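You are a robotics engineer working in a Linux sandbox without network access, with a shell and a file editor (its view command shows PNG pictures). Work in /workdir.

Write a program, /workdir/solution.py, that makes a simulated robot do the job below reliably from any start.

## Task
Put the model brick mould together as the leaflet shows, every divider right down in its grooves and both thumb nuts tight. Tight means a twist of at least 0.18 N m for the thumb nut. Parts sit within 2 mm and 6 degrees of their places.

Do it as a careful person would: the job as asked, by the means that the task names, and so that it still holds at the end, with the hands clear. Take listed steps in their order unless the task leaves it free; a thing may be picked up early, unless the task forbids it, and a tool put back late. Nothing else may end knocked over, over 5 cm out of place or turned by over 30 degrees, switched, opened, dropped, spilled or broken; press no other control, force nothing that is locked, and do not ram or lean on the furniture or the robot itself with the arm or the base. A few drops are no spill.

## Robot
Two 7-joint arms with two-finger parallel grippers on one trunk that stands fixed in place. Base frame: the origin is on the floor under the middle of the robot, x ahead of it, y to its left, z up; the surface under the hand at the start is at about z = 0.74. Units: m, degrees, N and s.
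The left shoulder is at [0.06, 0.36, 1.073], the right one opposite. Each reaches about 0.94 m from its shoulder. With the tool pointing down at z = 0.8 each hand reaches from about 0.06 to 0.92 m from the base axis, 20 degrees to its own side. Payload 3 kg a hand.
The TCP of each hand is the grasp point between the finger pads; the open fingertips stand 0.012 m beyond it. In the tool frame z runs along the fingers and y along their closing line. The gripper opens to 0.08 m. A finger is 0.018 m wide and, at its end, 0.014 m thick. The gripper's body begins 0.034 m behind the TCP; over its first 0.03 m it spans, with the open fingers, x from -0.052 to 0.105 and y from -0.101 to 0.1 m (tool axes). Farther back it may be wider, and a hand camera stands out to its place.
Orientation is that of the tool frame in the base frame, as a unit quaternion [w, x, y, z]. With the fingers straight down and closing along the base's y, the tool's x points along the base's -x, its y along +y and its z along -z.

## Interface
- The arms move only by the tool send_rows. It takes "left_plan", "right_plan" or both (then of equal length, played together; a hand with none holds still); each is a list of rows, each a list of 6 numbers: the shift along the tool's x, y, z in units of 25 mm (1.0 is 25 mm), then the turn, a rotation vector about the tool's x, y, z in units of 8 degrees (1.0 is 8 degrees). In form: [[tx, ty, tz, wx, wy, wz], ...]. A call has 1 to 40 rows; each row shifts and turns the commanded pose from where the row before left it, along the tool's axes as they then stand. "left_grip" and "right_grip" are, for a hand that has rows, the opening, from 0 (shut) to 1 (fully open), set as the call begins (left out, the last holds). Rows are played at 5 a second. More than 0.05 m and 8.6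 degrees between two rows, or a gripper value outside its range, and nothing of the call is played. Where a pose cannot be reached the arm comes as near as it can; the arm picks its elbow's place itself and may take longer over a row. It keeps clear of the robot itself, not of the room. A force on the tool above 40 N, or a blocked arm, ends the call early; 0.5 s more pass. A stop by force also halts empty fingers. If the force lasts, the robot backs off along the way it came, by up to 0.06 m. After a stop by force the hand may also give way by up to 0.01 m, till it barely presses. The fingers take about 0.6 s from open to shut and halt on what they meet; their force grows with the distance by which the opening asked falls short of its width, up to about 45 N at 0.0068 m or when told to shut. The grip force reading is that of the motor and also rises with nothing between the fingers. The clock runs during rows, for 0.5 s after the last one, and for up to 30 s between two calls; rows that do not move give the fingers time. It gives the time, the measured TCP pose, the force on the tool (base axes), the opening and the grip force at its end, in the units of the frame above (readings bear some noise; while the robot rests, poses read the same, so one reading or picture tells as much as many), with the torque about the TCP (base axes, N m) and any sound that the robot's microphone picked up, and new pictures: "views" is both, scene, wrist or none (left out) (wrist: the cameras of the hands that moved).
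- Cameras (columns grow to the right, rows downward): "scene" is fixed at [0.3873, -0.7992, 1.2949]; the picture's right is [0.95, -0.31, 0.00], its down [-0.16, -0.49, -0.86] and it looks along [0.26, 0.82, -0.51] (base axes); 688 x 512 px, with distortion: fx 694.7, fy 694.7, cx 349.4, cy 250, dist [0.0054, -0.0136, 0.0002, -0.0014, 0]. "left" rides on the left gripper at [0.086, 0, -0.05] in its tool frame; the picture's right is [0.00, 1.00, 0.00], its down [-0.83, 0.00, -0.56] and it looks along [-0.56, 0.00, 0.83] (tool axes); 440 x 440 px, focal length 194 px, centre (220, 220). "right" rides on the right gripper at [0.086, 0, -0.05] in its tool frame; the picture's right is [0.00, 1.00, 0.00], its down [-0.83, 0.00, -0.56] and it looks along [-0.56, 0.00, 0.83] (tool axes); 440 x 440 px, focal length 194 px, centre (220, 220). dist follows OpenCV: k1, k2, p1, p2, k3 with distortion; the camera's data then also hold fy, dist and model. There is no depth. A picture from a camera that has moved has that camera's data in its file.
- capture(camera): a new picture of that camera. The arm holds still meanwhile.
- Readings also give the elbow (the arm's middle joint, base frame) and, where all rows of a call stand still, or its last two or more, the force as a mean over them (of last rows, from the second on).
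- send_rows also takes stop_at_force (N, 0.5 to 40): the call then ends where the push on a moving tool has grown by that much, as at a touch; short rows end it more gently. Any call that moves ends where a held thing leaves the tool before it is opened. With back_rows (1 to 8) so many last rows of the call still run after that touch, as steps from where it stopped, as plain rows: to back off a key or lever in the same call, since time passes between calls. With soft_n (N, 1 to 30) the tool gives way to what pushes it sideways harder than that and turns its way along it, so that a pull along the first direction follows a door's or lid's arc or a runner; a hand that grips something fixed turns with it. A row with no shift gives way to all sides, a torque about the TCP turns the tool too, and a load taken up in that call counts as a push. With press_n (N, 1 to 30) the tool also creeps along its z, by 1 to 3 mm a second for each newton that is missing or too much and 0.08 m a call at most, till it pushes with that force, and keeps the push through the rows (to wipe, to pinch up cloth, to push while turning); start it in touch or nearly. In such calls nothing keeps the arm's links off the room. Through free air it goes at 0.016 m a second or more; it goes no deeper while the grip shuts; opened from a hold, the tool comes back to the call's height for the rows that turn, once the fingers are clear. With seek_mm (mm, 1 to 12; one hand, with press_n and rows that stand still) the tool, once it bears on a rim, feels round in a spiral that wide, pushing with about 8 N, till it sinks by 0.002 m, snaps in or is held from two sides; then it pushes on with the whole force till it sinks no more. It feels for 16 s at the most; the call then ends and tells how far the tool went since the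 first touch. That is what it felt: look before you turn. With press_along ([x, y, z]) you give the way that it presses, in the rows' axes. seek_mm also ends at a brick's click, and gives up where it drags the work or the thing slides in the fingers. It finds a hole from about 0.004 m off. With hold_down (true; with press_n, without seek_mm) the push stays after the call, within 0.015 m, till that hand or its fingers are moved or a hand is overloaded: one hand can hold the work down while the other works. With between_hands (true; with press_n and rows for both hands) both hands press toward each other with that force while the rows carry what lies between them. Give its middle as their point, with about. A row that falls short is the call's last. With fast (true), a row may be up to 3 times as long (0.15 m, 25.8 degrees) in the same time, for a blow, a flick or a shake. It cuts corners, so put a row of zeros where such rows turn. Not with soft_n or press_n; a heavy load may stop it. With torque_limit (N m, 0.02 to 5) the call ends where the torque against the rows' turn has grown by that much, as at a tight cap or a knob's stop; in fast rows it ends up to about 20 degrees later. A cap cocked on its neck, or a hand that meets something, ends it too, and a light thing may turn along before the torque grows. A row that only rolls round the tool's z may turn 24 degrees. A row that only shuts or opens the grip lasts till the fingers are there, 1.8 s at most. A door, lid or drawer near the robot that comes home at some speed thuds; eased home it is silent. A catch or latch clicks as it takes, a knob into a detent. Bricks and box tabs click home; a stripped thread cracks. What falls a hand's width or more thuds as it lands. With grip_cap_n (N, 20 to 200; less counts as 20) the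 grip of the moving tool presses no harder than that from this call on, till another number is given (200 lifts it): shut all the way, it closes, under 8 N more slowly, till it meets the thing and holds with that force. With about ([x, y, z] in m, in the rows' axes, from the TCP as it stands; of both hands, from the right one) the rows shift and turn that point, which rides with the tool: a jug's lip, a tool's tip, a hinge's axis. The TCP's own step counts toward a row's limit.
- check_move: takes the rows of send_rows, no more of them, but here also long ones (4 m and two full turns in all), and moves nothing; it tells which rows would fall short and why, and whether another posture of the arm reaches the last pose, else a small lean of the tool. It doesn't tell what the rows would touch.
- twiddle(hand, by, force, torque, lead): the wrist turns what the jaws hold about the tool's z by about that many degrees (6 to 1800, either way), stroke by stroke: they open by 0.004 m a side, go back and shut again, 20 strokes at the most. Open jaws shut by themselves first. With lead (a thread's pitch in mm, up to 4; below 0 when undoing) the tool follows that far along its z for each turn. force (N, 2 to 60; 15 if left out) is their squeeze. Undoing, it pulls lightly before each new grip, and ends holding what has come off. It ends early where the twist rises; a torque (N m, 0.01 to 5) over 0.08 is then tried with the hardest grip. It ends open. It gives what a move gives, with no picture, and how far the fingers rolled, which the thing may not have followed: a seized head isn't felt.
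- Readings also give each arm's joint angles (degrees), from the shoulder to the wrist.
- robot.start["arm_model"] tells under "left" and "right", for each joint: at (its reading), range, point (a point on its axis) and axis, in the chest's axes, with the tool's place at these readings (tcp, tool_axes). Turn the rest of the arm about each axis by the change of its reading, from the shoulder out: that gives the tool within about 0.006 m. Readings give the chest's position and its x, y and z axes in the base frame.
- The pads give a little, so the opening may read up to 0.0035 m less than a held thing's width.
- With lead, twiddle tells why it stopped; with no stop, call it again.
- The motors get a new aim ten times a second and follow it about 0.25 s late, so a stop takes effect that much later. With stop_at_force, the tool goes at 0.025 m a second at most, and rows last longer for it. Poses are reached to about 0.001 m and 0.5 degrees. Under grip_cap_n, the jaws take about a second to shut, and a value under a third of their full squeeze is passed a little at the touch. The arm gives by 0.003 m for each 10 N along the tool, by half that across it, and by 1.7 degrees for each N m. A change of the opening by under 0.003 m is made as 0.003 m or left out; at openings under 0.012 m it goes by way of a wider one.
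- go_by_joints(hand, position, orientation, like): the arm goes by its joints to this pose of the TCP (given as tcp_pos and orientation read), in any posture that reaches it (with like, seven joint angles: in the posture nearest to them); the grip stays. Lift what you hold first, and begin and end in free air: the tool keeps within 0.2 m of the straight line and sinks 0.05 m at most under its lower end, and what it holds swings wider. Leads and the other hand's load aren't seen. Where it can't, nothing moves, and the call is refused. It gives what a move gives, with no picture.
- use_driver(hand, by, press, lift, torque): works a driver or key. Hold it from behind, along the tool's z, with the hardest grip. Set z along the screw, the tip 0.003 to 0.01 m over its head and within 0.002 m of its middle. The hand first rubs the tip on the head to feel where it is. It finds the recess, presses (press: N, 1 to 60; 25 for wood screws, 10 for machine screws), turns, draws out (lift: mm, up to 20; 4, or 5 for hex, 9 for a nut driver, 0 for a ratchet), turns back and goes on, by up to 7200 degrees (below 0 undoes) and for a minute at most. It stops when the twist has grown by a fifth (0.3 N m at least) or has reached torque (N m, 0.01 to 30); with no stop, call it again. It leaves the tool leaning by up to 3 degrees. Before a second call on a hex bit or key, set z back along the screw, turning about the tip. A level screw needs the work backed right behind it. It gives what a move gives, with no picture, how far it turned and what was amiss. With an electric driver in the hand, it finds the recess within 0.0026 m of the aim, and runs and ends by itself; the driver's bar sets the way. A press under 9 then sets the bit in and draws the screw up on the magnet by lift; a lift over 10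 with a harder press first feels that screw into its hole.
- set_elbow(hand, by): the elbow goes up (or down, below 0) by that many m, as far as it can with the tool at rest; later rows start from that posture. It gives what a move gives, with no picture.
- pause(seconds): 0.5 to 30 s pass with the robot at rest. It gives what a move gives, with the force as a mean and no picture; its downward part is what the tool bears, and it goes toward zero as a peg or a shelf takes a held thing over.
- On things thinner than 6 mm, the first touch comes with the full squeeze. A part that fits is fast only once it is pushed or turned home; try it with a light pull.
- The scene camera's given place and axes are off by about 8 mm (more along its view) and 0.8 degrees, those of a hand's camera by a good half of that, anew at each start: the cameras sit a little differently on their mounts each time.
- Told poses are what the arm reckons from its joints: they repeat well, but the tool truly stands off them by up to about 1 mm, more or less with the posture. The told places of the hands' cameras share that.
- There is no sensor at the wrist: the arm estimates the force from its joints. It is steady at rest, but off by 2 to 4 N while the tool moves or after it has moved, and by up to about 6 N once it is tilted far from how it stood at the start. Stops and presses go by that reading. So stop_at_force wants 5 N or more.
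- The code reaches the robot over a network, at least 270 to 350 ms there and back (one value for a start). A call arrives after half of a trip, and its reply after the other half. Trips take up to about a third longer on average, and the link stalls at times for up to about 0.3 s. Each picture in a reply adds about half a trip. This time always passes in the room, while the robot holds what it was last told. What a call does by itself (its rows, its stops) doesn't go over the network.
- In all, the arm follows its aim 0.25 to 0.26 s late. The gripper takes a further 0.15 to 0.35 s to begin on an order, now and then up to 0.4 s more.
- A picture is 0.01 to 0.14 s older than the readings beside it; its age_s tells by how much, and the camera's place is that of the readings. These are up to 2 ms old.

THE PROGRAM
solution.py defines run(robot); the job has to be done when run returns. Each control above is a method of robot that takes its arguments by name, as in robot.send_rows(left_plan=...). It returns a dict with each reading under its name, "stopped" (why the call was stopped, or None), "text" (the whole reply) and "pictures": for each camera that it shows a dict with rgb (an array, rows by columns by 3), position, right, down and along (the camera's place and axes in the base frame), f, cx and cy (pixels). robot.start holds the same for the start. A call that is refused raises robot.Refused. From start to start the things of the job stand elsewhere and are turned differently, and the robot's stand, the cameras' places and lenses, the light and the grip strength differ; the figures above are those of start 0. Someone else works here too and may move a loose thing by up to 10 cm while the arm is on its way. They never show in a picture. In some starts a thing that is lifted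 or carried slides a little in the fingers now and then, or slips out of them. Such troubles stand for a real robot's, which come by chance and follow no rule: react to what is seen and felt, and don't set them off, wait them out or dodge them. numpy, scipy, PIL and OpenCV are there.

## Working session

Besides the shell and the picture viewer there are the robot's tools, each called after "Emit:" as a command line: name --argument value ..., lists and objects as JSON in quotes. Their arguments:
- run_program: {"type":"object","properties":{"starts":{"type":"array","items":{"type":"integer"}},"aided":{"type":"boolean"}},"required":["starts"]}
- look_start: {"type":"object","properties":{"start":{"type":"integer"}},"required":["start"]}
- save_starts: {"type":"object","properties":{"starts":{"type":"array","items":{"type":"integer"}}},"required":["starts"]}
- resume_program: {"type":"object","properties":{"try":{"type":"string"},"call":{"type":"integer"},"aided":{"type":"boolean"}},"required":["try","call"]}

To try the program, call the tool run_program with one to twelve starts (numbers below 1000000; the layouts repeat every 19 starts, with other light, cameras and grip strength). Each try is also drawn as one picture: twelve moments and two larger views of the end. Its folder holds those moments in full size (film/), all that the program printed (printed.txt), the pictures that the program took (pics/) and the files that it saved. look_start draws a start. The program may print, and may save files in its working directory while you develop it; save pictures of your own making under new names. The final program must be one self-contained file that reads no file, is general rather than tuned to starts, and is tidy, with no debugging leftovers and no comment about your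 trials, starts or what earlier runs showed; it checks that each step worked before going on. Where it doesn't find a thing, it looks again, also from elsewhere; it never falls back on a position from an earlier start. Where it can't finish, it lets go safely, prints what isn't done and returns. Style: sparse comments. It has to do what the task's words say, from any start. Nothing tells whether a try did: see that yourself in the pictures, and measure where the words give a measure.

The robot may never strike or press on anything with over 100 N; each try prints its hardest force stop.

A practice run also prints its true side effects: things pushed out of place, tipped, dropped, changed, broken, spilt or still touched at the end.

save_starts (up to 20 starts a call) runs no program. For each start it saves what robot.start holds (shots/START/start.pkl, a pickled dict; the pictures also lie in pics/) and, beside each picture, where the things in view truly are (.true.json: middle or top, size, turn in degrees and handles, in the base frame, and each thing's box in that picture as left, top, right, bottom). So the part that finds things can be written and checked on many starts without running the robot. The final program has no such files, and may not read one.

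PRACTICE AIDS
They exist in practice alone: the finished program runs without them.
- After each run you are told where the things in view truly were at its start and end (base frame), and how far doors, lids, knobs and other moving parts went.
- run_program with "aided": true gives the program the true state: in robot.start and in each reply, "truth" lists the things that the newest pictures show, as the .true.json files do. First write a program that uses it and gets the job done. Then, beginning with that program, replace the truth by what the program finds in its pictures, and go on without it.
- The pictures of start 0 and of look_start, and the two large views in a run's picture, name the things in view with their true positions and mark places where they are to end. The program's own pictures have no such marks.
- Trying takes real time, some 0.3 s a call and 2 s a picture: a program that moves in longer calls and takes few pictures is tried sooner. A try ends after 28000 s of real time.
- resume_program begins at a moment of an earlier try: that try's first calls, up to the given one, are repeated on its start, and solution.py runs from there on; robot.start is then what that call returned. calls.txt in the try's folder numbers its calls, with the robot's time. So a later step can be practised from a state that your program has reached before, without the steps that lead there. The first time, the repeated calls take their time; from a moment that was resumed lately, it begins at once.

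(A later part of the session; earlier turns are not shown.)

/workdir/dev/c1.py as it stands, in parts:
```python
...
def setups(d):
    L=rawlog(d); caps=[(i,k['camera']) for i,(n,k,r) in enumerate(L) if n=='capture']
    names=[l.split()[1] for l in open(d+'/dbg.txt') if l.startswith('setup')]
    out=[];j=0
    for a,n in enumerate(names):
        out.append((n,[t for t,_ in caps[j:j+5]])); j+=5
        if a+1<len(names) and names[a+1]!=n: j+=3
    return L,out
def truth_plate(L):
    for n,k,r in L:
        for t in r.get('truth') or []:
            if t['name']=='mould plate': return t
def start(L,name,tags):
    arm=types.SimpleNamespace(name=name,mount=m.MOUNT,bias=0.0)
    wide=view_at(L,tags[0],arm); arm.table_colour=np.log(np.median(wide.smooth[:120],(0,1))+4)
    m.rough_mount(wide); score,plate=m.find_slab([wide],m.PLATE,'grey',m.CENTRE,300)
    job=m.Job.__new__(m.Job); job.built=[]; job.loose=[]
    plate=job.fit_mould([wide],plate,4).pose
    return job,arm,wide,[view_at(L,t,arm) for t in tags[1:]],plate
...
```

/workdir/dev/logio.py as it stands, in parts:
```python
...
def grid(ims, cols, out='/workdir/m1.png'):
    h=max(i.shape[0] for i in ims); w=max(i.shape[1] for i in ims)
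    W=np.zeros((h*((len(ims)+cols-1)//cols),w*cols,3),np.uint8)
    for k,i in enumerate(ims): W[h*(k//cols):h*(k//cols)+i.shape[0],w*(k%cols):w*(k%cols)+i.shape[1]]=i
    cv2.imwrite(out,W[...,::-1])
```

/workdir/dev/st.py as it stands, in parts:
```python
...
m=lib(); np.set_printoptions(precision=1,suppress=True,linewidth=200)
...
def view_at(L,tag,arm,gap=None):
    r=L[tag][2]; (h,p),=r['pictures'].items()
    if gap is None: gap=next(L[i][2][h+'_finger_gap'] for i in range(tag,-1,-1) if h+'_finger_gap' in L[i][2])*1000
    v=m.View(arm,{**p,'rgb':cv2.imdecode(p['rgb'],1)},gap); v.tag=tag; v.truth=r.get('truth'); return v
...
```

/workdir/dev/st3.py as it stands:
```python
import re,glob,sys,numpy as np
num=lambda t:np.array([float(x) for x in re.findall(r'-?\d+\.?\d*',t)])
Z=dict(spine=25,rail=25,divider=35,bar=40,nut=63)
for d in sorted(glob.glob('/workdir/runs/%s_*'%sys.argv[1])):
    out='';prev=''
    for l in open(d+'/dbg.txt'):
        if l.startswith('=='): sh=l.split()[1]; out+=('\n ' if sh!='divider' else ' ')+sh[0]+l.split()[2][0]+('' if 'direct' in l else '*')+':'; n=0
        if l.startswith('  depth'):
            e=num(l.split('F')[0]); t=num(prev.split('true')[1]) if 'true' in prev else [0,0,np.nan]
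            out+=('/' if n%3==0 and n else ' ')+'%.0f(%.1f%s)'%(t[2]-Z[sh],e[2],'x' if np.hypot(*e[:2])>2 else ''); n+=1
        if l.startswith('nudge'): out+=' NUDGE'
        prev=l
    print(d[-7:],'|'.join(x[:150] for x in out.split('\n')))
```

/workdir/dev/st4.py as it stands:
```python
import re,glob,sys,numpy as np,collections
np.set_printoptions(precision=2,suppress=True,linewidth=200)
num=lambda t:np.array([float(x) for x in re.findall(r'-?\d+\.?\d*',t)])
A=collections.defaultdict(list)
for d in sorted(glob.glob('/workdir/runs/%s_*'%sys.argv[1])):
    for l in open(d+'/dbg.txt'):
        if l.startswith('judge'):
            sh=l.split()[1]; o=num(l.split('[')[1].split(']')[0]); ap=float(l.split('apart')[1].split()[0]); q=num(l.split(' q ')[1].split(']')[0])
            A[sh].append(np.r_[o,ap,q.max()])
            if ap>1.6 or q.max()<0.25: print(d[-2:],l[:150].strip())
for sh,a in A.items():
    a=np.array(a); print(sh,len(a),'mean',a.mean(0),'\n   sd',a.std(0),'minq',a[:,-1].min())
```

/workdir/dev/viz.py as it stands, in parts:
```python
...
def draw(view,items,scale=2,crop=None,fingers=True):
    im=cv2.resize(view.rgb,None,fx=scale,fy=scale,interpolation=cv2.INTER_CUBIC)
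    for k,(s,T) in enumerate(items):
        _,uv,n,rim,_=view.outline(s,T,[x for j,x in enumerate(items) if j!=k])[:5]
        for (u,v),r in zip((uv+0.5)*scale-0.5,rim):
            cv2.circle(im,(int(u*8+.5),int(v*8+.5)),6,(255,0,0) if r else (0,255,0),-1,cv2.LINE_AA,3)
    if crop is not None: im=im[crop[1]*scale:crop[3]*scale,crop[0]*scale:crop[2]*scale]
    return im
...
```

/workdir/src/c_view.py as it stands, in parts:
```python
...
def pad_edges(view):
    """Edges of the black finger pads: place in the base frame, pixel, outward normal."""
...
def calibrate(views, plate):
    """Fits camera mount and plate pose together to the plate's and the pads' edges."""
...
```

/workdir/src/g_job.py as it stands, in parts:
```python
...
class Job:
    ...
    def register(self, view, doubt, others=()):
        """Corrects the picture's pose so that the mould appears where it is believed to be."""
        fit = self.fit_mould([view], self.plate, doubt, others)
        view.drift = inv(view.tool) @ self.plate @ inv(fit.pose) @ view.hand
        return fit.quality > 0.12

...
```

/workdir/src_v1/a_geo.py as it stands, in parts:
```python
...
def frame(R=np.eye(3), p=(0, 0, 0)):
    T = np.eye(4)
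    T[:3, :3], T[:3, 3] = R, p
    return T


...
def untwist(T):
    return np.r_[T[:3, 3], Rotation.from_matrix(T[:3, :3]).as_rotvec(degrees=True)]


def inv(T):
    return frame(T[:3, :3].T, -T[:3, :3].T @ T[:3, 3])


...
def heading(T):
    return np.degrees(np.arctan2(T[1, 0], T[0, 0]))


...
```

Emit:
run_program --starts '[22,29,31,35,21,23,24,25]' --aided true

```text
start 22: the program ran to its end; ended at 1080 s after 329 calls; force stops 0; side effects: none; picture: runs/012_start22/film.png
truly, at the start (base frame, m): mould plate middle [0.66, 0.075, 0.768], turned -110.0 degrees; slotted spine middle [0.79, 0.36, 0.764], turned -89.0 degrees; mould divider middle [0.584, 0.416, 0.769], turned -89.0 degrees; mould divider middle [0.586, 0.296, 0.769], turned -89.0 degrees; mould divider middle [0.649, 0.417, 0.769], turned -89.0 degrees; mould divider middle [0.651, 0.297, 0.769], turned -89.0 degrees; mould divider middle [0.715, 0.358, 0.769], turned -89.0 degrees; side rail middle [0.755, -0.237, 0.762], turned -91.0 degrees; clamp bar middle [0.642, -0.145, 0.752], turned -91.0 degrees; side rail middle [0.82, -0.238, 0.762], turned -91.0 degrees; clamp bar middle [0.641, -0.205, 0.752], turned -91.0 degrees; thumb nut middle [0.605, -0.269, 0.761], turned -91.0 degrees; thumb nut middle [0.664, -0.32, 0.761], turned -91.0 degrees; clamp parts board middle [0.715, -0.236, 0.744], turned -91.0 degrees; divider parts board middle [0.695, 0.358, 0.75], turned -89.0 degrees; mould leaflet middle [0.975, 0.065, 0.873], turned -90.0 degrees
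truly, at the end (base frame, m): mould plate middle [0.66, 0.076, 0.768], turned -110.0 degrees; slotted spine middle [0.66, 0.076, 0.767], turned -110.0 degrees; mould divider middle [0.687, 0.147, 0.777], turned 159.0 degrees; mould divider middle [0.648, 0.04, 0.777], turned 160.0 degrees; mould divider middle [0.674, 0.111, 0.777], turned 159.0 degrees; mould divider middle [0.634, 0.005, 0.777], turned 160.0 degrees; mould divider middle [0.661, 0.076, 0.777], turned 160.0 degrees; side rail middle [0.637, 0.085, 0.767], turned -110.0 degrees; clamp bar middle [0.628, -0.015, 0.782], turned -111.0 degrees; side rail middle [0.684, 0.067, 0.767], turned 70.0 degrees; clamp bar middle [0.695, 0.167, 0.782], turned -111.0 degrees; thumb nut middle [0.627, -0.015, 0.8], turned -91.0 degrees; thumb nut middle [0.694, 0.167, 0.8], turned -129.0 degrees; divider parts board middle [0.695, 0.358, 0.75], turned -89.0 degrees
The mould is together and both nuts are tight.

start 29: the program ran to its end; ended at 1683 s after 586 calls; force stops 0; side effects: none; picture: runs/012_start29/film.png
truly, at the start (base frame, m): mould plate middle [0.678, 0.101, 0.768], turned -101.0 degrees; slotted spine middle [0.786, 0.38, 0.764], turned -98.0 degrees; mould divider middle [0.591, 0.468, 0.769], turned -98.0 degrees; mould divider middle [0.574, 0.349, 0.769], turned -98.0 degrees; mould divider middle [0.655, 0.459, 0.769], turned -98.0 degrees; mould divider middle [0.639, 0.34, 0.769], turned -98.0 degrees; mould divider middle [0.711, 0.391, 0.769], turned -98.0 degrees; side rail middle [0.747, -0.175, 0.762], turned -85.0 degrees; clamp bar middle [0.626, -0.095, 0.752], turned -85.0 degrees; side rail middle [0.812, -0.17, 0.762], turned -85.0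 degrees; clamp bar middle [0.63, -0.154, 0.752], turned -85.0 degrees; thumb nut middle [0.601, -0.222, 0.761], turned -85.0 degrees; thumb nut middle [0.664, -0.267, 0.761], turned -85.0 degrees; clamp parts board middle [0.708, -0.178, 0.744], turned -85.0 degrees; divider parts board middle [0.692, 0.393, 0.75], turned -98.0 degrees
truly, at the end (base frame, m): mould plate middle [0.683, 0.101, 0.768], turned -103.0 degrees; slotted spine middle [0.683, 0.101, 0.767], turned -103.0 degrees; mould divider middle [0.7, 0.175, 0.777], turned 166.0 degrees; mould divider middle [0.674, 0.064, 0.777], turned 167.0 degrees; mould divider middle [0.691, 0.138, 0.777], turned 166.0 degrees; mould divider middle [0.666, 0.027, 0.777], turned 166.0 degrees; mould divider middle [0.683, 0.101, 0.777], turned 166.0 degrees; side rail middle [0.658, 0.107, 0.767], turned -103.0 degrees; clamp bar middle [0.661, 0.007, 0.782], turned -104.0 degrees; side rail middle [0.707, 0.095, 0.767], turned 77.0 degrees; clamp bar middle [0.704, 0.196, 0.782], turned -103.0 degrees; thumb nut middle [0.66, 0.007, 0.8], turned -108.0 degrees; thumb nut middle [0.705, 0.195, 0.8], turned -157.0 degrees; divider parts board middle [0.692, 0.393, 0.75], turned -98.0 degrees
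the rail was missed
the rail is not in its seat
the rail is not in its seat
the rail is not right down
the nut was missed
the nut was missed
the nut was missed
the nut was missed
The mould is together and both nuts are tight.

start 31: the program ran to its end; ended at 1641 s after 480 calls; force stops 1, the hardest at 40 N; side effects: none; picture: runs/012_start31/film.png
truly, at the start (base frame, m): mould plate middle [0.669, 0.084, 0.768], turned -92.0 degrees; slotted spine middle [0.803, 0.357, 0.764], turned -88.0 degrees; mould divider middle [0.596, 0.411, 0.769], turned -88.0 degrees; mould divider middle [0.6, 0.291, 0.769], turned -88.0 degrees; mould divider middle [0.661, 0.413, 0.769], turned -88.0 degrees; mould divider middle [0.665, 0.293, 0.769], turned -88.0 degrees; mould divider middle [0.728, 0.355, 0.769], turned -88.0 degrees; side rail middle [0.747, -0.199, 0.762], turned -86.0 degrees; clamp bar middle [0.626, -0.118, 0.752], turned -86.0 degrees; side rail middle [0.812, -0.194, 0.762], turned -86.0 degrees; clamp bar middle [0.63, -0.178, 0.752], turned -86.0 degrees; thumb nut middle [0.6, -0.245, 0.761], turned -86.0 degrees; thumb nut middle [0.663, -0.29, 0.761], turned -86.0 degrees; divider parts board middle [0.708, 0.354, 0.75], turned -88.0 degrees; clamp parts board middle [0.707, -0.202, 0.744], turned -86.0 degrees
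truly, at the end (base frame, m): mould plate middle [0.667, 0.085, 0.768], turned -93.0 degrees; slotted spine middle [0.667, 0.085, 0.767], turned -92.0 degrees; mould divider middle [0.67, 0.161, 0.777], turned 177.0 degrees; mould divider middle [0.666, 0.047, 0.777], turned 178.0 degrees; mould divider middle [0.669, 0.123, 0.777], turned 177.0 degrees; mould divider middle [0.664, 0.009, 0.777], turned 177.0 degrees; mould divider middle [0.667, 0.085, 0.777], turned 177.0 degrees; side rail middle [0.642, 0.086, 0.767], turned -92.0 degrees; clamp bar middle [0.663, -0.012, 0.782], turned -93.0 degrees; side rail middle [0.692, 0.084, 0.767], turned 87.0 degrees; clamp bar middle [0.671, 0.182, 0.782], turned -93.0 degrees; thumb nut middle [0.663, -0.012, 0.8], turned -84.0 degrees; thumb nut middle [0.671, 0.182, 0.8], turned -150.0 degrees; divider parts board middle [0.708, 0.354, 0.75], turned -88.0 degrees
the divider is not in its seat
the bar is not where it was
the bar is not where it was
the bar is not right down
the nut is not right down
the nut is not right down
The mould is together and both nuts are tight.

start 35: the program ran to its end; ended at 1040 s after 330 calls; force stops 0; side effects: none; picture: runs/012_start35/film.png
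truly, at the start (base frame, m): mould plate middle [0.674, 0.108, 0.768], turned -75.0 degrees; slotted spine middle [0.802, 0.395, 0.764], turned -95.0 degrees; mould divider middle [0.603, 0.473, 0.769], turned -95.0 degrees; mould divider middle [0.592, 0.354, 0.769], turned -95.0 degrees; mould divider middle [0.668, 0.468, 0.769], turned -95.0 degrees; mould divider middle [0.657, 0.348, 0.769], turned -95.0 degrees; mould divider middle [0.727, 0.402, 0.769], turned -95.0 degrees; side rail middle [0.75, -0.17, 0.762], turned -90.0 degrees; clamp bar middle [0.635, -0.08, 0.752], turned -90.0 degrees; side rail middle [0.815, -0.17, 0.762], turned -90.0 degrees; clamp bar middle [0.635, -0.14, 0.752], turned -90.0 degrees; thumb nut middle [0.6, -0.205, 0.761], turned -90.0 degrees; thumb nut middle [0.66, -0.255, 0.761], turned -90.0 degrees; divider parts board middle [0.707, 0.404, 0.75], turned -95.0 degrees; clamp parts board middle [0.71, -0.17, 0.744], turned -90.0 degrees; mould leaflet middle [0.983, 0.131, 0.873], turned -90.0 degrees
truly, at the end (base frame, m): mould plate middle [0.674, 0.107, 0.768], turned -75.0 degrees; slotted spine middle [0.674, 0.107, 0.767], turned -75.0 degrees; mould divider middle [0.654, 0.18, 0.777], turned -165.0 degrees; mould divider middle [0.684, 0.071, 0.777], turned -164.0 degrees; mould divider middle [0.665, 0.144, 0.777], turned -165.0 degrees; mould divider middle [0.695, 0.034, 0.777], turned -164.0 degrees; mould divider middle [0.675, 0.107, 0.777], turned -165.0 degrees; side rail middle [0.65, 0.1, 0.767], turned -75.0 degrees; clamp bar middle [0.701, 0.014, 0.782], turned -75.0 degrees; side rail middle [0.699, 0.114, 0.767], turned 105.0 degrees; clamp bar middle [0.649, 0.201, 0.782], turned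 -74.0 degrees; thumb nut middle [0.7, 0.014, 0.8], turned -116.0 degrees; thumb nut middle [0.649, 0.201, 0.8], turned 3.0 degrees; divider parts board middle [0.707, 0.404, 0.75], turned -95.0 degrees
The mould is together and both nuts are tight.

start 21: the program ran to its end; ended at 1116 s after 358 calls; force stops 0; side effects: none; picture: runs/012_start21/film.png
truly, at the start (base frame, m): mould plate middle [0.661, 0.005, 0.768], turned -78.0 degrees; slotted spine middle [0.775, 0.294, 0.764], turned -89.0 degrees; mould divider middle [0.569, 0.351, 0.769], turned -89.0 degrees; mould divider middle [0.571, 0.231, 0.769], turned -89.0 degrees; mould divider middle [0.634, 0.352, 0.769], turned -89.0 degrees; mould divider middle [0.636, 0.232, 0.769], turned -89.0 degrees; mould divider middle [0.7, 0.293, 0.769], turned -89.0 degrees; side rail middle [0.748, -0.277, 0.762], turned -89.0 degrees; clamp bar middle [0.632, -0.189, 0.752], turned -89.0 degrees; side rail middle [0.818, -0.119, 0.761], turned -93.0 degrees; clamp bar middle [0.633, -0.249, 0.752], turned -89.0 degrees; thumb nut middle [0.599, -0.315, 0.761], turned -89.0 degrees; thumb nut middle [0.66, -0.364, 0.761], turned -89.0 degrees; clamp parts board middle [0.708, -0.278, 0.744], turned -89.0 degrees; divider parts board middle [0.68, 0.293, 0.75], turned -89.0 degrees
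truly, at the end (base frame, m): mould plate middle [0.66, 0.005, 0.768], turned -78.0 degrees; slotted spine middle [0.66, 0.005, 0.767], turned -78.0 degrees; mould divider middle [0.644, 0.079, 0.777], turned -168.0 degrees; mould divider middle [0.675, -0.069, 0.777], turned -168.0 degrees; mould divider middle [0.652, 0.042, 0.777], turned 12.0 degrees; mould divider middle [0.667, -0.032, 0.777], turned -168.0 degrees; mould divider middle [0.66, 0.005, 0.777], turned -168.0 degrees; side rail middle [0.684, 0.011, 0.767], turned 102.0 degrees; clamp bar middle [0.64, 0.1, 0.782], turned -78.0 degrees; side rail middle [0.635, 0.0, 0.767], turned -78.0 degrees; clamp bar middle [0.68, -0.089, 0.782], turned -78.0 degrees; thumb nut middle [0.68, -0.09, 0.8], turned -86.0 degrees; thumb nut middle [0.64, 0.1, 0.8], turned -98.0 degrees; divider parts board middle [0.68, 0.293, 0.75], turned -89.0 degrees; clamp parts board middle [0.709, -0.278, 0.744], turned -89.0 degrees
the divider slipped out of the fingers
The mould is together and both nuts are tight.

start 23: the program ran to its end; ended at 620 s after 228 calls; force stops 0; side effects: none; picture: runs/012_start23/film.png
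truly, at the start (base frame, m): mould plate middle [0.679, 0.065, 0.768], turned -90.0 degrees; slotted spine middle [0.78, 0.331, 0.764], turned -92.0 degrees; mould divider middle [0.578, 0.399, 0.769], turned -92.0 degrees; mould divider middle [0.573, 0.279, 0.769], turned -92.0 degrees; mould divider middle [0.643, 0.397, 0.769], turned -92.0 degrees; mould divider middle [0.638, 0.277, 0.769], turned -92.0 degrees; mould divider middle [0.705, 0.334, 0.769], turned -92.0 degrees; side rail middle [0.749, -0.208, 0.762], turned -86.0 degrees; clamp bar middle [0.628, -0.125, 0.752], turned -86.0 degrees; side rail middle [0.813, -0.204, 0.762], turned -86.0 degrees; clamp bar middle [0.632, -0.185, 0.752], turned -86.0 degrees; thumb nut middle [0.601, -0.252, 0.761], turned -86.0 degrees; thumb nut middle [0.664, -0.298, 0.761], turned -86.0 degrees; divider parts board middle [0.685, 0.335, 0.75], turned -92.0 degrees; clamp parts board middle [0.709, -0.21, 0.744], turned -86.0 degrees; mould leaflet middle [0.975, 0.065, 0.873], turned -90.0 degrees
truly, at the end (base frame, m): mould plate middle [0.679, 0.065, 0.768], turned -90.0 degrees; slotted spine middle [0.679, 0.065, 0.767], turned -90.0 degrees; mould divider middle [0.578, 0.399, 0.769], turned -92.0 degrees; mould divider middle [0.679, 0.028, 0.777], turned 180.0 degrees; mould divider middle [0.677, 0.206, 0.749], turned -151.0 degrees; mould divider middle [0.679, -0.011, 0.777], turned 180.0 degrees; mould divider middle [0.68, 0.065, 0.777], turned -180.0 degrees; side rail middle [0.654, 0.065, 0.767], turned -90.0 degrees; clamp bar middle [0.628, -0.125, 0.752], turned -86.0 degrees; side rail middle [0.704, 0.065, 0.767], turned 90.0 degrees; clamp bar middle [0.632, -0.185, 0.752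], turned -86.0 degrees; thumb nut middle [0.601, -0.252, 0.761], turned -86.0 degrees; thumb nut middle [0.664, -0.298, 0.761], turned -86.0 degrees; divider parts board middle [0.685, 0.335, 0.75], turned -92.0 degrees
the divider slipped out of the fingers
the divider is out of reach
the divider is out of reach
the divider is out of reach
the divider is out of reach
the divider is out of reach
the divider is out of reach
the divider is out of reach
Giving up: the divider could not be fitted
Not done: divider, divider, bar, bar, nut, nut

start 24: the program ran to its end; ended at 1021 s after 312 calls; force stops 1, the hardest at 40 N; side effects: none; picture: runs/012_start24/film.png
truly, at the start (base frame, m): mould plate middle [0.67, -0.028, 0.768], turned -100.0 degrees; slotted spine middle [0.808, 0.265, 0.764], turned -88.0 degrees; mould divider middle [0.602, 0.319, 0.769], turned -88.0 degrees; mould divider middle [0.605, 0.199, 0.769], turned -88.0 degrees; mould divider middle [0.667, 0.321, 0.769], turned -88.0 degrees; mould divider middle [0.67, 0.201, 0.769], turned -88.0 degrees; mould divider middle [0.733, 0.263, 0.769], turned -88.0 degrees; side rail middle [0.75, -0.32, 0.762], turned -90.0 degrees; clamp bar middle [0.635, -0.23, 0.752], turned -90.0 degrees; side rail middle [0.815, -0.32, 0.762], turned -90.0 degrees; clamp bar middle [0.635, -0.29, 0.752], turned -90.0 degrees; thumb nut middle [0.6, -0.355, 0.761], turned -90.0 degrees; thumb nut middle [0.66, -0.405, 0.761], turned -90.0 degrees; divider parts board middle [0.713, 0.262, 0.75], turned -88.0 degrees; clamp parts board middle [0.71, -0.32, 0.744], turned -90.0 degrees
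truly, at the end (base frame, m): mould plate middle [0.671, -0.028, 0.768], turned -99.0 degrees; slotted spine middle [0.671, -0.028, 0.767], turned -99.0 degrees; mould divider middle [0.683, 0.047, 0.777], turned 170.0 degrees; mould divider middle [0.665, -0.065, 0.777], turned 171.0 degrees; mould divider middle [0.677, 0.01, 0.777], turned 171.0 degrees; mould divider middle [0.659, -0.103, 0.777], turned 171.0 degrees; mould divider middle [0.671, -0.028, 0.777], turned 171.0 degrees; side rail middle [0.646, -0.023, 0.767], turned -99.0 degrees; clamp bar middle [0.687, 0.069, 0.782], turned -100.0 degrees; side rail middle [0.696, -0.032, 0.767], turned 81.0 degrees; clamp bar middle [0.656, -0.123, 0.782], turned -99.0 degrees; thumb nut middle [0.687, 0.068, 0.8], turned -81.0 degrees; thumb nut middle [0.655, -0.124, 0.8], turned -85.0 degrees; clamp parts board middle [0.71, -0.32, 0.744], turned -90.0 degrees; divider parts board middle [0.713, 0.262, 0.75], turned -88.0 degrees
The mould is together and both nuts are tight.

start 25: the program ran to its end; ended at 1037 s after 310 calls; force stops 0; side effects: none; picture: runs/012_start25/film.png
truly, at the start (base frame, m): mould plate middle [0.67, 0.072, 0.768], turned -70.0 degrees; slotted spine middle [0.795, 0.347, 0.764], turned -89.0 degrees; mould divider middle [0.589, 0.405, 0.769], turned -89.0 degrees; mould divider middle [0.591, 0.285, 0.769], turned -89.0 degrees; mould divider middle [0.654, 0.406, 0.769], turned -89.0 degrees; mould divider middle [0.656, 0.286, 0.769], turned -89.0 degrees; mould divider middle [0.72, 0.347, 0.769], turned -89.0 degrees; side rail middle [0.75, -0.22, 0.762], turned -90.0 degrees; clamp bar middle [0.635, -0.13, 0.752], turned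 -90.0 degrees; side rail middle [0.815, -0.22, 0.762], turned -90.0 degrees; clamp bar middle [0.635, -0.19, 0.752], turned -90.0 degrees; thumb nut middle [0.6, -0.255, 0.761], turned -90.0 degrees; thumb nut middle [0.66, -0.305, 0.761], turned -90.0 degrees; clamp parts board middle [0.71, -0.22, 0.744], turned -90.0 degrees; divider parts board middle [0.7, 0.346, 0.75], turned -89.0 degrees
truly, at the end (base frame, m): mould plate middle [0.67, 0.071, 0.768], turned -70.0 degrees; slotted spine middle [0.67, 0.071, 0.767], turned -70.0 degrees; mould divider middle [0.645, 0.143, 0.777], turned -160.0 degrees; mould divider middle [0.682, 0.036, 0.777], turned -160.0 degrees; mould divider middle [0.695, 0.0, 0.777], turned -160.0 degrees; mould divider middle [0.67, 0.071, 0.777], turned -160.0 degrees; mould divider middle [0.657, 0.107, 0.777], turned -160.0 degrees; side rail middle [0.646, 0.063, 0.767], turned -70.0 degrees; clamp bar middle [0.702, -0.02, 0.782], turned -71.0 degrees; side rail middle [0.693, 0.08, 0.767], turned 110.0 degrees; clamp bar middle [0.638, 0.163, 0.782], turned -71.0 degrees; thumb nut middle [0.702, -0.02, 0.8], turned -105.0 degrees; thumb nut middle [0.637, 0.163, 0.8], turned -94.0 degrees; divider parts board middle [0.7, 0.346, 0.75], turned -89.0 degrees
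The mould is together and both nuts are tight.
```

```bash
cd /workdir; python3 dev/st3.py 012; python3 dev/st4.py 012; grep -H -B4 -A1 '!!' runs/012_start29/dbg.txt | cut -d: -f2- | sed 's/^runs[^ ]*txt-//' | cut -c1-200; grep -h ^setup runs/012_start29/dbg.txt
```

```text
start21 | sl: 0(1.5) 0(1.4) 0(1.4)| rr: 1(0.8)| rr: 3(2.8) 0(0.3) NUDGE dl: 0(0.0) dl: 0(0.0) dl: 1(0.3) dl: dl*: dr*: 0(0.4) dl: 0(0.5)| br: 4(4.1) 1(0.2)| br: 5(3.7) 1(-0.4)| nr: 3(7.1)| nr: 3(7.9)
start22 | sl: 0(1.6) 0(0.0)| rr: 3(3.5) 3(3.9) 0(1.7) NUDGE| rr: 0(0.8) NUDGE dl: 0(0.8) dl: 1(0.3) dl: 0(0.5) dl: 0(0.2) dl: 0(0.0)| br: 1(-0.6)| bl: 1(-0.3)| nr: 3(7.2)| nr*:| nl: 3(6.5)
start23 | sl: 0(1.5) 0(1.5) 0(1.5)| rr: 2(3.0) 0(1.1)| rr: 4(5.3) 0(1.4) NUDGE dl: 1(-0.4) dl: 0(-0.3) dl: 0(0.0) dl:
start24 | sl: 0(-0.0) NUDGE| rr: 2(2.1) -0(0.8)| rr: 1(1.0) NUDGE dl: 0(0.4) dl: 1(0.2) dl: 1(-0.1) dl: 0(1.0) dl: 0(0.5)| br: 4(2.9) -0(-1.0)| br: 5(3.6) 1(-0.2)| nr: 3(7.0)| nr: 3(7.9)
start25 | sl: 0(1.8) 0(1.8) 0(0.3x)| rr: 0(0.6) NUDGE| rr: 0(3.3) 0(3.0) 0(3.3) dl: 0(0.1) dl: 1(0.2) dl: 0(0.3) dl: 0(0.5) dl: 0(0.3)| bl: 4(3.5) 1(-0.0)| br: 1(-0.3)| nr: 3(7.1)| nr: 3(7.2)
start29 | sl: 3(3.5) 0(1.3)| rr:| rr: 5(7.0) 5(7.0x) 5(6.9x)/5(7.3) 0(2.0) 0(1.8) NUDGE| rr: 3(3.9x) 0(1.9x) 0(1.6x)/3(4.2) 0(0.7x)| rr: 3(3.7) 0(1.4) NUDGE| rr: 7(7.1) 3(2.9x) 3(2.9) NUDGE NUDGE| rr: 4(4.4) 0(1.3) NUDGE NUDGE dl: 25(24.3) 24(23.7x) 24(24.1x)/0(-0.3) dl: 1(0.5) dl: 1(0.1) dl: 0(0.7) dl: 1(0.8)| br: 1(-0.7)| bl: 18(17.4x) 18(17.4x) 1(0.3)| nr:| nr:| nr:| nr:| nr: 3(7.4)| nr*:| nl: 3(7.9)
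start31 | sl: 0(1.7) 0(2.3) 0(2.4x)/0(0.8)| rr: 3(3.4) 3(2.5) 0(0.4) NUDGE| rr: 2(3.2) 0(1.3) dl: -8(-0.5) dl: 1(0.4) dl: 0(0.8) dl: 1(1.0) dl: 1(1.0) dl: 1(0.3)| bl:| bl:| bl: 18(17.4x) 18(17.3x) 6(4.8)| br: 18(14.1) 18(18.2x) 18(14.0x)/18(17.5x) 18(17.4x) 0(0.1)| bl: 18(16.3x) 18(16.2x) 18(16.4x)/5(3.1) 0(-1.3)| nr: 3(8.0)| nr:| nr*:| nl: 3(6.9)| nl:
start35 | sl: 2(2.8) 0(1.4)| rr: 2(2.3) 0(0.5)| rr: 0(1.1) NUDGE dl: 0(0.2) dl: 0(0.4) dl: 0(0.8) dl: 1(1.0) dl: 0(0.5)| bl: 18(17.8) 1(-0.4)| bl: 5(3.2) 1(-1.0)| nr: 3(7.1)| nr*:| nl: 3(7.9)
21 judge spine 107 [ 0.5 -3.   0.7 13.4  0.2 -0.2] apart 6.8 q [0.12, -0.03, 0.32] | plate err [-2.  -1.9  0.1] rel err [0.1 0.1 0.4] true [ 0.3 -3.1 26.
21 judge bar 283 [ 0.3 -0.9  0.2 -0.3  1.2  0.7] apart 1.7 q [0.45] | plate err [-1.2 -1.6 -0.1] rel err [ 0.7 -0.3  0.9] true [-97.9   0.6  40. ]
22 judge spine 85 [  0.9   2.9  -0.3 -13.4  -0.2  -0. ] apart 6.4 q [0.03, 0.3, -0.08] | plate err [ 1.2  0.4 -0.1] rel err [ 0.6  0.7 -0.6] true [ 0.2
22 judge spine 91 [ 0.6 -0.3  1.5 -0.7 -0.3 -0.1] apart 2.2 q [0.46, 0.07, -0.01] | plate err [ 1.2  0.4 -0.1] rel err [0.3 0.7 2.2] true [ 0.3 -1.  25.
22 judge spine 113 [ 0.7 -3.   1.  13.2  0.1  0. ] apart 6.5 q [0.08, -0.04, 0.37] | plate err [ 1.1 -0.1 -0.1] rel err [0.5 0.2 0.7] true [ 0.1 -3.2 26.
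23 judge spine 85 [ 1.  -0.3 -0.6 -0.6  0.5  0.1] apart 1.7 q [0.46, 0.08, 0.02] | plate err [ 0.2 -0.6 -0.5] rel err [ 1.  -0.4  0.1] true [-0.  0. 25.]
23 judge spine 109 [ 0.9 -3.   0.7 13.6  0.3 -0.1] apart 6.7 q [0.08, -0.07, 0.34] | plate err [-0.  -1.3 -0.1] rel err [ 1.  -0.   0.4] true [-0.1 -3.
24 judge spine 52 [-0.1 -2.9 -0.3 13.3  0.   0.1] apart 6.5 q [0.07, -0.02, 0.21] | plate err [ 0.2  1.2 -0.1] rel err [-0.4 -0.9 -0.6] true [ 0.3 -2.  2
24 judge spine 56 [-0.4 -2.7  0.3 14.  -0.1  0.2] apart 6.6 q [0.08, -0.02, 0.25] | plate err [ 0.2  1.2 -0.1] rel err [-0.7 -0.7 -0. ] true [ 0.3 -2.  2
24 judge spine 87 [ 0.5  0.2  1.9  0.  -0.2  0. ] apart 2.3 q [0.46, 0.1, 0.04] | plate err [-0.5  1.1 -0.1] rel err [0.5 0.3 2.6] true [-0.  -0.1 25. ]
24 judge spine 109 [ 0.5 -3.1  1.4 13.7  0.1 -0.1] apart 6.9 q [0.05, -0.11, 0.35] | plate err [-0.7  0.4  0. ] rel err [1.  0.1 1.1] true [-0.5 -3.2 26.
24 judge spine 115 [-0.1  0.2  1.4  0.4 -0.2  0. ] apart 1.8 q [0.47, 0.05, 0.11] | plate err [-0.7  0.4  0. ] rel err [-0.   0.2  2.1] true [-0.  -0.1 2
25 judge spine 83 [  0.5   3.    0.6 -13.   -0.1   0. ] apart 6.4 q [0.13, 0.27, -0.08] | plate err [-0.4 -1.2 -0.3] rel err [-0.5  0.2  0.3] true [ 1.
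25 judge spine 117 [ 0.3 -0.5  2.4  0.5 -0.5  0. ] apart 3.3 q [0.38, 0.02, -0.0] | plate err [-0.5 -1.5 -0.6] rel err [-0.3  0.7  3.1] true [ 0.6 -1.3 2
25 judge bar 259 [ 0.5 -1.1  0.1 -0.   1.2  0.3] apart 1.7 q [0.4] | plate err [ 0.5 -1.3 -0.3] rel err [-0.4  0.   0.8] true [-96.5   0.5  40. ]
29 judge spine 123 [  0.2   3.1   0.8 -12.9  -0.1  -0. ] apart 6.5 q [0.09, 0.15, -0.16] | plate err [ 2.   0.3 -0.5] rel err [-0.4  0.9  0.5] true [ 0.6
29 judge spine 129 [ 0.1 -0.1  1.5  0.6 -0.8  0. ] apart 2.7 q [0.4, 0.05, 0.0] | plate err [ 2.   0.3 -0.5] rel err [-1.1  0.7  2.2] true [ 1.2 -0.8 25.
29 judge spine 173 [ 1.  -0.   2.5  0.8 -0.2 -0. ] apart 3.0 q [0.42, 0.04, -0.01] | plate err [ 2.7  1.2 -0.9] rel err [-0.1  0.8  3.2] true [ 1.2 -0.8
29 judge spine 208 [ -0.4   2.6   1.4 -15.4   0.3   0.2] apart 6.8 q [0.04, 0.23, -0.12] | plate err [-1.7  2.2  0.6] rel err [ 0.2 -0.3  1.1] true [-0.6
29 judge spine 214 [ 0.1  0.   1.4 -0.   0.9 -0. ] apart 2.7 q [0.35, -0.01, 0.01] | plate err [-1.7  2.2  0.6] rel err [1.  0.2 2.1] true [-1.  -0.2 25.
29 judge rail 251 [-0.5  0.1  1.9  0.9  1.7 -0. ] apart 5.4 q [0.33] | plate err [-2.9  0.1 -0.5] rel err [-0.8  0.2 -0.3] true [ 1.4 24.8 27.9]
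29 judge spine 255 [-0.6 -2.5 -0.9 15.2 -0.3 -0.1] apart 6.6 q [0.05, -0.21, 0.23] | plate err [-2.9  0.1 -0.5] rel err [-0.2  0.6 -1.2] true [-0.4 -3.1
29 judge spine 261 [ -0.5   2.9   0.4 -14.3  -0.5  -0. ] apart 6.7 q [0.06, 0.31, -0.08] | plate err [-2.9  0.1 -0.5] rel err [ 0.1 -0.1  0.1] true [-0.6
29 judge spine 267 [-0.6 -0.2  2.5 -0.4  0.5 -0. ] apart 3.3 q [0.41, -0.01, 0.01] | plate err [-2.9  0.1 -0.5] rel err [ 0.4 -0.1  3.2] true [-1.  -0.1
29 judge spine 298 [-0.9 -2.9 -0.1 12.7 -0.2 -0.1] apart 6.3 q [0.12, -0.16, 0.25] | plate err [-2.2  0.6 -0.1] rel err [-0.5  0.2 -0.4] true [-0.4 -3.1
29 judge spine 304 [ -0.7   3.    0.6 -13.6   0.2  -0.1] apart 6.8 q [0.06, 0.26, -0.13] | plate err [-2.2  0.6 -0.1] rel err [-0.1  0.   0.3] true [-0.5
31 judge spine 64 [-0.1 -0.1 -0.2 -0.6  0.2  0. ] apart 0.6 q [0.21, 0.04, -0.06] | plate err [ 0.1 -0.1  0.2] rel err [-0.2 -0.1  0.5] true [ 0.1 -0.  2
31 judge spine 95 [  0.8   3.1   0.8 -13.4  -0.1   0. ] apart 6.7 q [0.13, 0.22, -0.09] | plate err [ 1.1 -0.4 -0. ] rel err [-0.1  0.   0.5] true [ 0.9
31 judge divider 144 [-0.1  0.8  0.8  0.3 -1.2  0. ] apart 1.6 q [-0.25] | plate err [-0.   0.4 -0.1] rel err [282.9  10.1   8.7] true [-207.7  -10.2   2
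31 judge divider 151 [-0.2 -0.4  1.3  2.7 -0.6  0.2] apart 2.1 q [-0.26] | plate err [ 0.3  0.3 -0. ] rel err [284.2   9.6   9.5] true [-207.8   -9.8   2
31 judge bar 307 [ 0.6 -0.2  3.8 -0.4 -1.9 -1.4] apart 5.2 q [0.24] | plate err [ 0.5 -0.4 -0.3] rel err [-0.7  0.6  1.6] true [-97.1  -0.   42.9]
31 judge bar 379 [-0.6  0.7 -0.7 -1.  -0.3 -0.6] apart 1.6 q [0.22] | plate err [-0.6  0.1  0.7] rel err [ 0.3 -0.1 -0.2] true [97.  -0.4 40.3]
31 judge nut 462 [-0.8  0.3 -1.1 -1.3 -1.1  0. ] apart 1.7 q [0.32] | plate err [ 0.1  0.9 -0.5] rel err [ 0.2 -0.2 -0.5] true [97.   0.5 58.1]
35 judge spine 83 [ 0.8  0.4 -0.4  0.1  1.  -0.1] apart 2.1 q [0.31, 0.05, 0.01] | plate err [ 0.1  1.1 -0.5] rel err [-0.2  0.6  0.3] true [ 1.  -0.3 25
35 judge spine 112 [ -1.    2.9   1.2 -13.5   0.1  -0.2] apart 6.9 q [0.07, 0.25, -0.02] | plate err [-0.7 -0.2 -0.2] rel err [ 0.1 -0.5  0.9] true [-1.1
35 judge bar 239 [-0.7 -1.  -0.5 -0.5 -0.  -0.6] apart 1.7 q [0.44] | plate err [-0.6 -0.4  0. ] rel err [-0.5  0.6  0.2] true [-96.6  -1.3  40. ]
35 judge nut 327 [-1.  -0.1 -0.7  2.5 -1.7  0. ] apart 1.7 q [0.4] | plate err [-1.3 -0.3  0.2] rel err [-0.2  0.5 -0. ] true [97.2 -0.6 58.1]
spine 52 mean [ 0.13 -0.04  0.35 -0.09  0.   -0.02  2.97  0.36] 
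   sd [0.52 1.63 0.89 7.6  0.31 0.09 2.54 0.09] minq 0.15
rail 17 mean [ 0.06 -0.09  0.12  0.24  0.14  0.02  1.1   0.52] 
   sd [0.34 0.27 0.51 0.64 0.4  0.12 1.11 0.09] minq 0.3
divider 40 mean [ 0.01  0.01  0.32  0.21 -0.09  0.13  0.7   0.43] 
   sd [0.3  0.24 0.3  0.49 0.3  0.26 0.33 0.17] minq -0.26
bar 15 mean [-0.09 -0.07 -0.19 -0.01 -0.06 -0.25  1.65  0.41] 
   sd [0.57 0.65 1.11 0.64 0.81 0.47 0.97 0.08] minq 0.22
nut 16 mean [-0.21 -0.08 -0.69  0.41 -0.54  0.    1.36  0.43] 
   sd [0.58 0.27 0.31 2.26 1.19 0.   0.21 0.06] minq 0.32
== rail right direct 39.90
pick rail right 61 True q 0.78 [ 3.6  0.2  1.  -0.   0.  -0.1] hand [ 746.6 -175.7  776.3   94.7   -0.     0. ] open 28 [ 0.   0.  28.5]
  near q 0.79 0.79 [ 0.   0.1  0.4 -0.  -0.   0.1] [ 0.4  0.   0.5 -0.  -0.   0.1]
  shut left 4.1 28.10 rival 0.95
!! the rail was missed
judge spine 68 [-0.2 -0.1  0.7 -0.8 -0.4 -0. ] apart 1.4 q [0.41, 0.13, 0.09] | plate err [-1.1 -1.  -0.1] rel err [-0.1 -0.   1.4] true [-0. -0. 25.]
--
  plate [-0.5  0.   0.1 -0.   0.1  0.1] q 0.32 | plate err [ 4.3  0.1 -0.1] rel err [ 0.2 -0.1  2.5] true [ -0.  -25.5  25. ]
  depth [ 0.2 -0.6  1.8] F [-2.3, -2.5, 7.0]
mould [679.2 100.1 741.8] 79.00 0.7685695 0.27
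mould [678.9 100.  741.5] -101.18 0.7654018 0.28
!! the rail is not in its seat
judge spine 123 [  0.2   3.1   0.8 -12.9  -0.1  -0. ] apart 6.5 q [0.09, 0.15, -0.16] | plate err [ 2.   0.3 -0.5] rel err [-0.4  0.9  0.5] true [ 0.6  2.1 26. ]
--
  plate [ 0.2  0.2  0.4  0.   0.  -0.1] q 0.18 | plate err [ 5.5 -0.7  0.3] rel err [-0.9  0.3  2.1] true [ 0.2 25.5 25. ]
  depth [-0.7  0.8  1.4] F [-2.6, -2.5, 6.9]
mould [677.5 100.8 742.1] 78.91 0.7417991 0.26
mould [676.5 100.8 742.6] 78.92 0.7497178 0.26
!! the rail is not in its seat
judge spine 208 [ -0.4   2.6   1.4 -15.4   0.3   0.2] apart 6.8 q [0.04, 0.23, -0.12] | plate err [-1.7  2.2  0.6] rel err [ 0.2 -0.3  1.1] true [-0.6  2.9 26. ]
--
  plate [ 0.2  0.   0.1 -0.  -0.  -0. ] q 0.32 | plate err [-4.2 -0.2  0.3] rel err [-0.4  0.1  0.6] true [ 1.4 23.7 28. ]
  depth [ 1.1 -1.2  2.9] F [-6.8, -3.1, 8.9]
mould [679.2 100.3 741.5] 78.78 0.7440732 0.27
judge rail 251 [-0.5  0.1  1.9  0.9  1.7 -0. ] apart 5.4 q [0.33] | plate err [-2.9  0.1 -0.5] rel err [-0.8  0.2 -0.3] true [ 1.4 24.8 27.9]
!! the rail is not right down
judge spine 255 [-0.6 -2.5 -0.9 15.2 -0.3 -0.1] apart 6.6 q [0.05, -0.21, 0.23] | plate err [-2.9  0.1 -0.5] rel err [-0.2  0.6 -1.2] true [-0.4 -3.1 26. ]
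--
== nut right direct 1054.50
pick nut right 472 True q 0.75 [-0.5  1.3  1.   0.   0.  -0. ] hand [ 598.6 -224.   772.4   67.1   -0.     0. ] open 41.40 [ 0.  -0.  25.5]
  near q 0.57 0.64 [-0.4 -0.4 -0.2 -0.  -0.   0. ] [-0.7 -0.1  0.1  0.  -0.   0. ]
  shut left 4.2 41.00 rival -0.05
!! the nut was missed
search nut [ 599.2 -225.5  761.5]
--
== nut right direct 1144.60
pick nut right 485 True q 0.71 [ 0.1 -1.6  0.6 -0.  -0.   0. ] hand [ 598.9 -223.7  772.8   59.7   -0.    -0. ] open 41.40 [ 0.   0.  25.5]
  near q 0.55 0.60 [ 0.7 -0.1  0.1  0.   0.   0. ] [ 0.7 -0.6  0.5  0.   0.   0. ]
  shut left 4.2 41.00 rival -0.08
!! the nut was missed
search nut [ 598.4 -226.   761.8]
--
== nut right direct 1175.10
pick nut right 498 True q 0.66 [ 0.3 -1.9  0.5 -0.   0.   0. ] hand [ 598.7 -223.6  772.7   50.9   -0.     0. ] open 41.40 [ 0.  -0.  25.5]
  near q 0.56 0.59 [-0.2  0.4  0.1  0.   0.  -0. ] [-0.1  0.1  0.3 -0.   0.  -0. ]
  shut left 4.2 41.00 rival -0.03
!! the nut was missed
search nut [ 598.7 -225.4  761.5]
--
== nut right direct 1204.70
pick nut right 511 True q 0.66 [ 0.4 -2.4  1.   0.   0.   0. ] hand [ 598.9 -223.6  772.6   57.    -0.    -0. ] open 41.40 [ 0.  -0.  25.5]
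  near q 0.52 0.59 [ 0.6  1.  -0.2 -0.   0.  -0. ] [ 0.3  0.3  0.2 -0.   0.  -0. ]
  shut left 4.4 41.00 rival -0.08
!! the nut was missed
search nut [ 598.4 -225.8  761.9]
setup right 0.84927523 [677.1  99.9 738.4] -100.94 [-0.9  3.6 -3.4 -0.5 -0.2  0.1] [0.4 0.4 0.4 0.4]
setup left 0.8535772 [677.6 102.  739.8] -101.11 [ 2.8 -0.7 -0.4  0.  -0.1 -0.2] [0.4 0.5 0.4 0.5]
```

```bash
cd /workdir/dev; export OMP_NUM_THREADS=1 OPENBLAS_NUM_THREADS=1; cat > c3.py <<'E'
from c1 import *
d=glob.glob('/workdir/runs/012_start'+sys.argv[1])[0]; L,S=setups(d); print(truth_plate(L))
name,tags=S[int(sys.argv[2])]
job,arm,wide,V,plate=start(L,name,tags); print(m.untwist(m.inv(m.MOUNT)@arm.mount),plate[:3,3],m.heading(plate),wide.f,wide.centre)
job.plate=plate
for v in V: job.register(v,5); print(m.untwist(v.drift))
for k in range(3):
    plate=m.calibrate(V,plate); print(m.untwist(m.inv(m.MOUNT)@arm.mount).round(2).tolist(),plate[:3,3],m.heading(plate),[m.untwist(v.drift)[:3] for v in V])
ims=[]
for v in V:
    im=draw(v,[(m.PLATE,plate)],2)
    for u,w in (m.pad_edges(v)[1]+.5)*2-.5: cv2.circle(im,(int(u*8),int(w*8)),6,(255,255,0),-1,cv2.LINE_AA,3)
    ims.append(im[:700])
grid(ims,2)
for t in tags:
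    i=t-1; r=L[i][2]; v=view_at(L,t,arm); p=np.array(r[name+'_tcp_pos'])*1000; w,*xyz=r[name+'_orientation']
    T=m.frame(m.Rotation.from_quat([*xyz,w]).as_matrix(),p); print(t,m.untwist(m.inv(T)@v.told),r[name+'_joint angles'],list(L[t][2]['pictures'].values())[0].get('age_s'))
E
python3 c3.py 29 0
```

```text
{'name': 'mould plate', 'centre': [0.678, 0.101, 0.768], 'size': [0.24, 0.1, 0.055], 'yaw': -101.0, 'tilt': 0, 'foot_top_z': [0.74, 0.795]}
[-1.5  4.3 -4.6  0.   0.   0. ] [672.  101.3 741.6] -100.73724601152152 193.5 [219.5 219.5]
[ 1.4 -0.5 -0.4 -0.  -0.  -0.1]
[ 0.8 -1.6 -0.6 -0.1  0.  -0.2]
[-0.2  2.7 -0.6  0.1 -0.1  0.1]
[-4.6  5.5  1.4  0.1  0.   0.2]
[-0.9, 3.64, -3.37, -0.53, -0.23, 0.1] [677.1  99.9 738.4] -100.94285761178301 [array([-0.4,  0. ,  0.1]), array([-0.6, -0.3,  0.1]), array([-0. ,  0.3,  0.2]), array([-0.4,  0.6, -0.3])]
[-0.99, 3.68, -3.37, -0.5, -0.18, 0.09] [677.1 100.1 738.3] -100.90675843561748 [array([-0.5,  0.1,  0.2]), array([-0.5, -0.3,  0.2]), array([0. , 0.3, 0.2]), array([-0.4,  0.5, -0.3])]
[-1.03, 3.67, -3.39, -0.51, -0.16, 0.09] [677.1 100.1 738.3] -100.88224468623177 [array([-0.4,  0.1,  0.2]), array([-0.5, -0.3,  0.2]), array([0. , 0.3, 0.2]), array([-0.4,  0.5, -0.3])]
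3 [ 3.5 -0.8  1.  -0.2 -0.  -0. ] [28.0, 24.5, 10.8, 100.0, -5.4, 56.0, 40.8] 0.109
5 [ 3.7 -0.6  0.7 -0.2 -0.  -0. ] [32.1, 47.7, 9.0, 78.0, -8.2, 55.1, 42.9] 0.121
7 [ 2.5 -0.9  0.8 -0.1  0.1 -0. ] [44.0, 45.1, -4.8, 83.2, -8.4, 51.6, 91.0] 0.105
9 [ 3.2 -0.4  0.6 -0.1 -0.1  0. ] [25.0, 40.3, 7.5, 106.7, -30.3, 9.2, 28.7] 0.103
11 [ 3.3  0.6  0.6  0.  -0.1  0. ] [-13.5, 59.1, 49.6, 93.8, -30.1, 35.2, -50.8] 0.121
```

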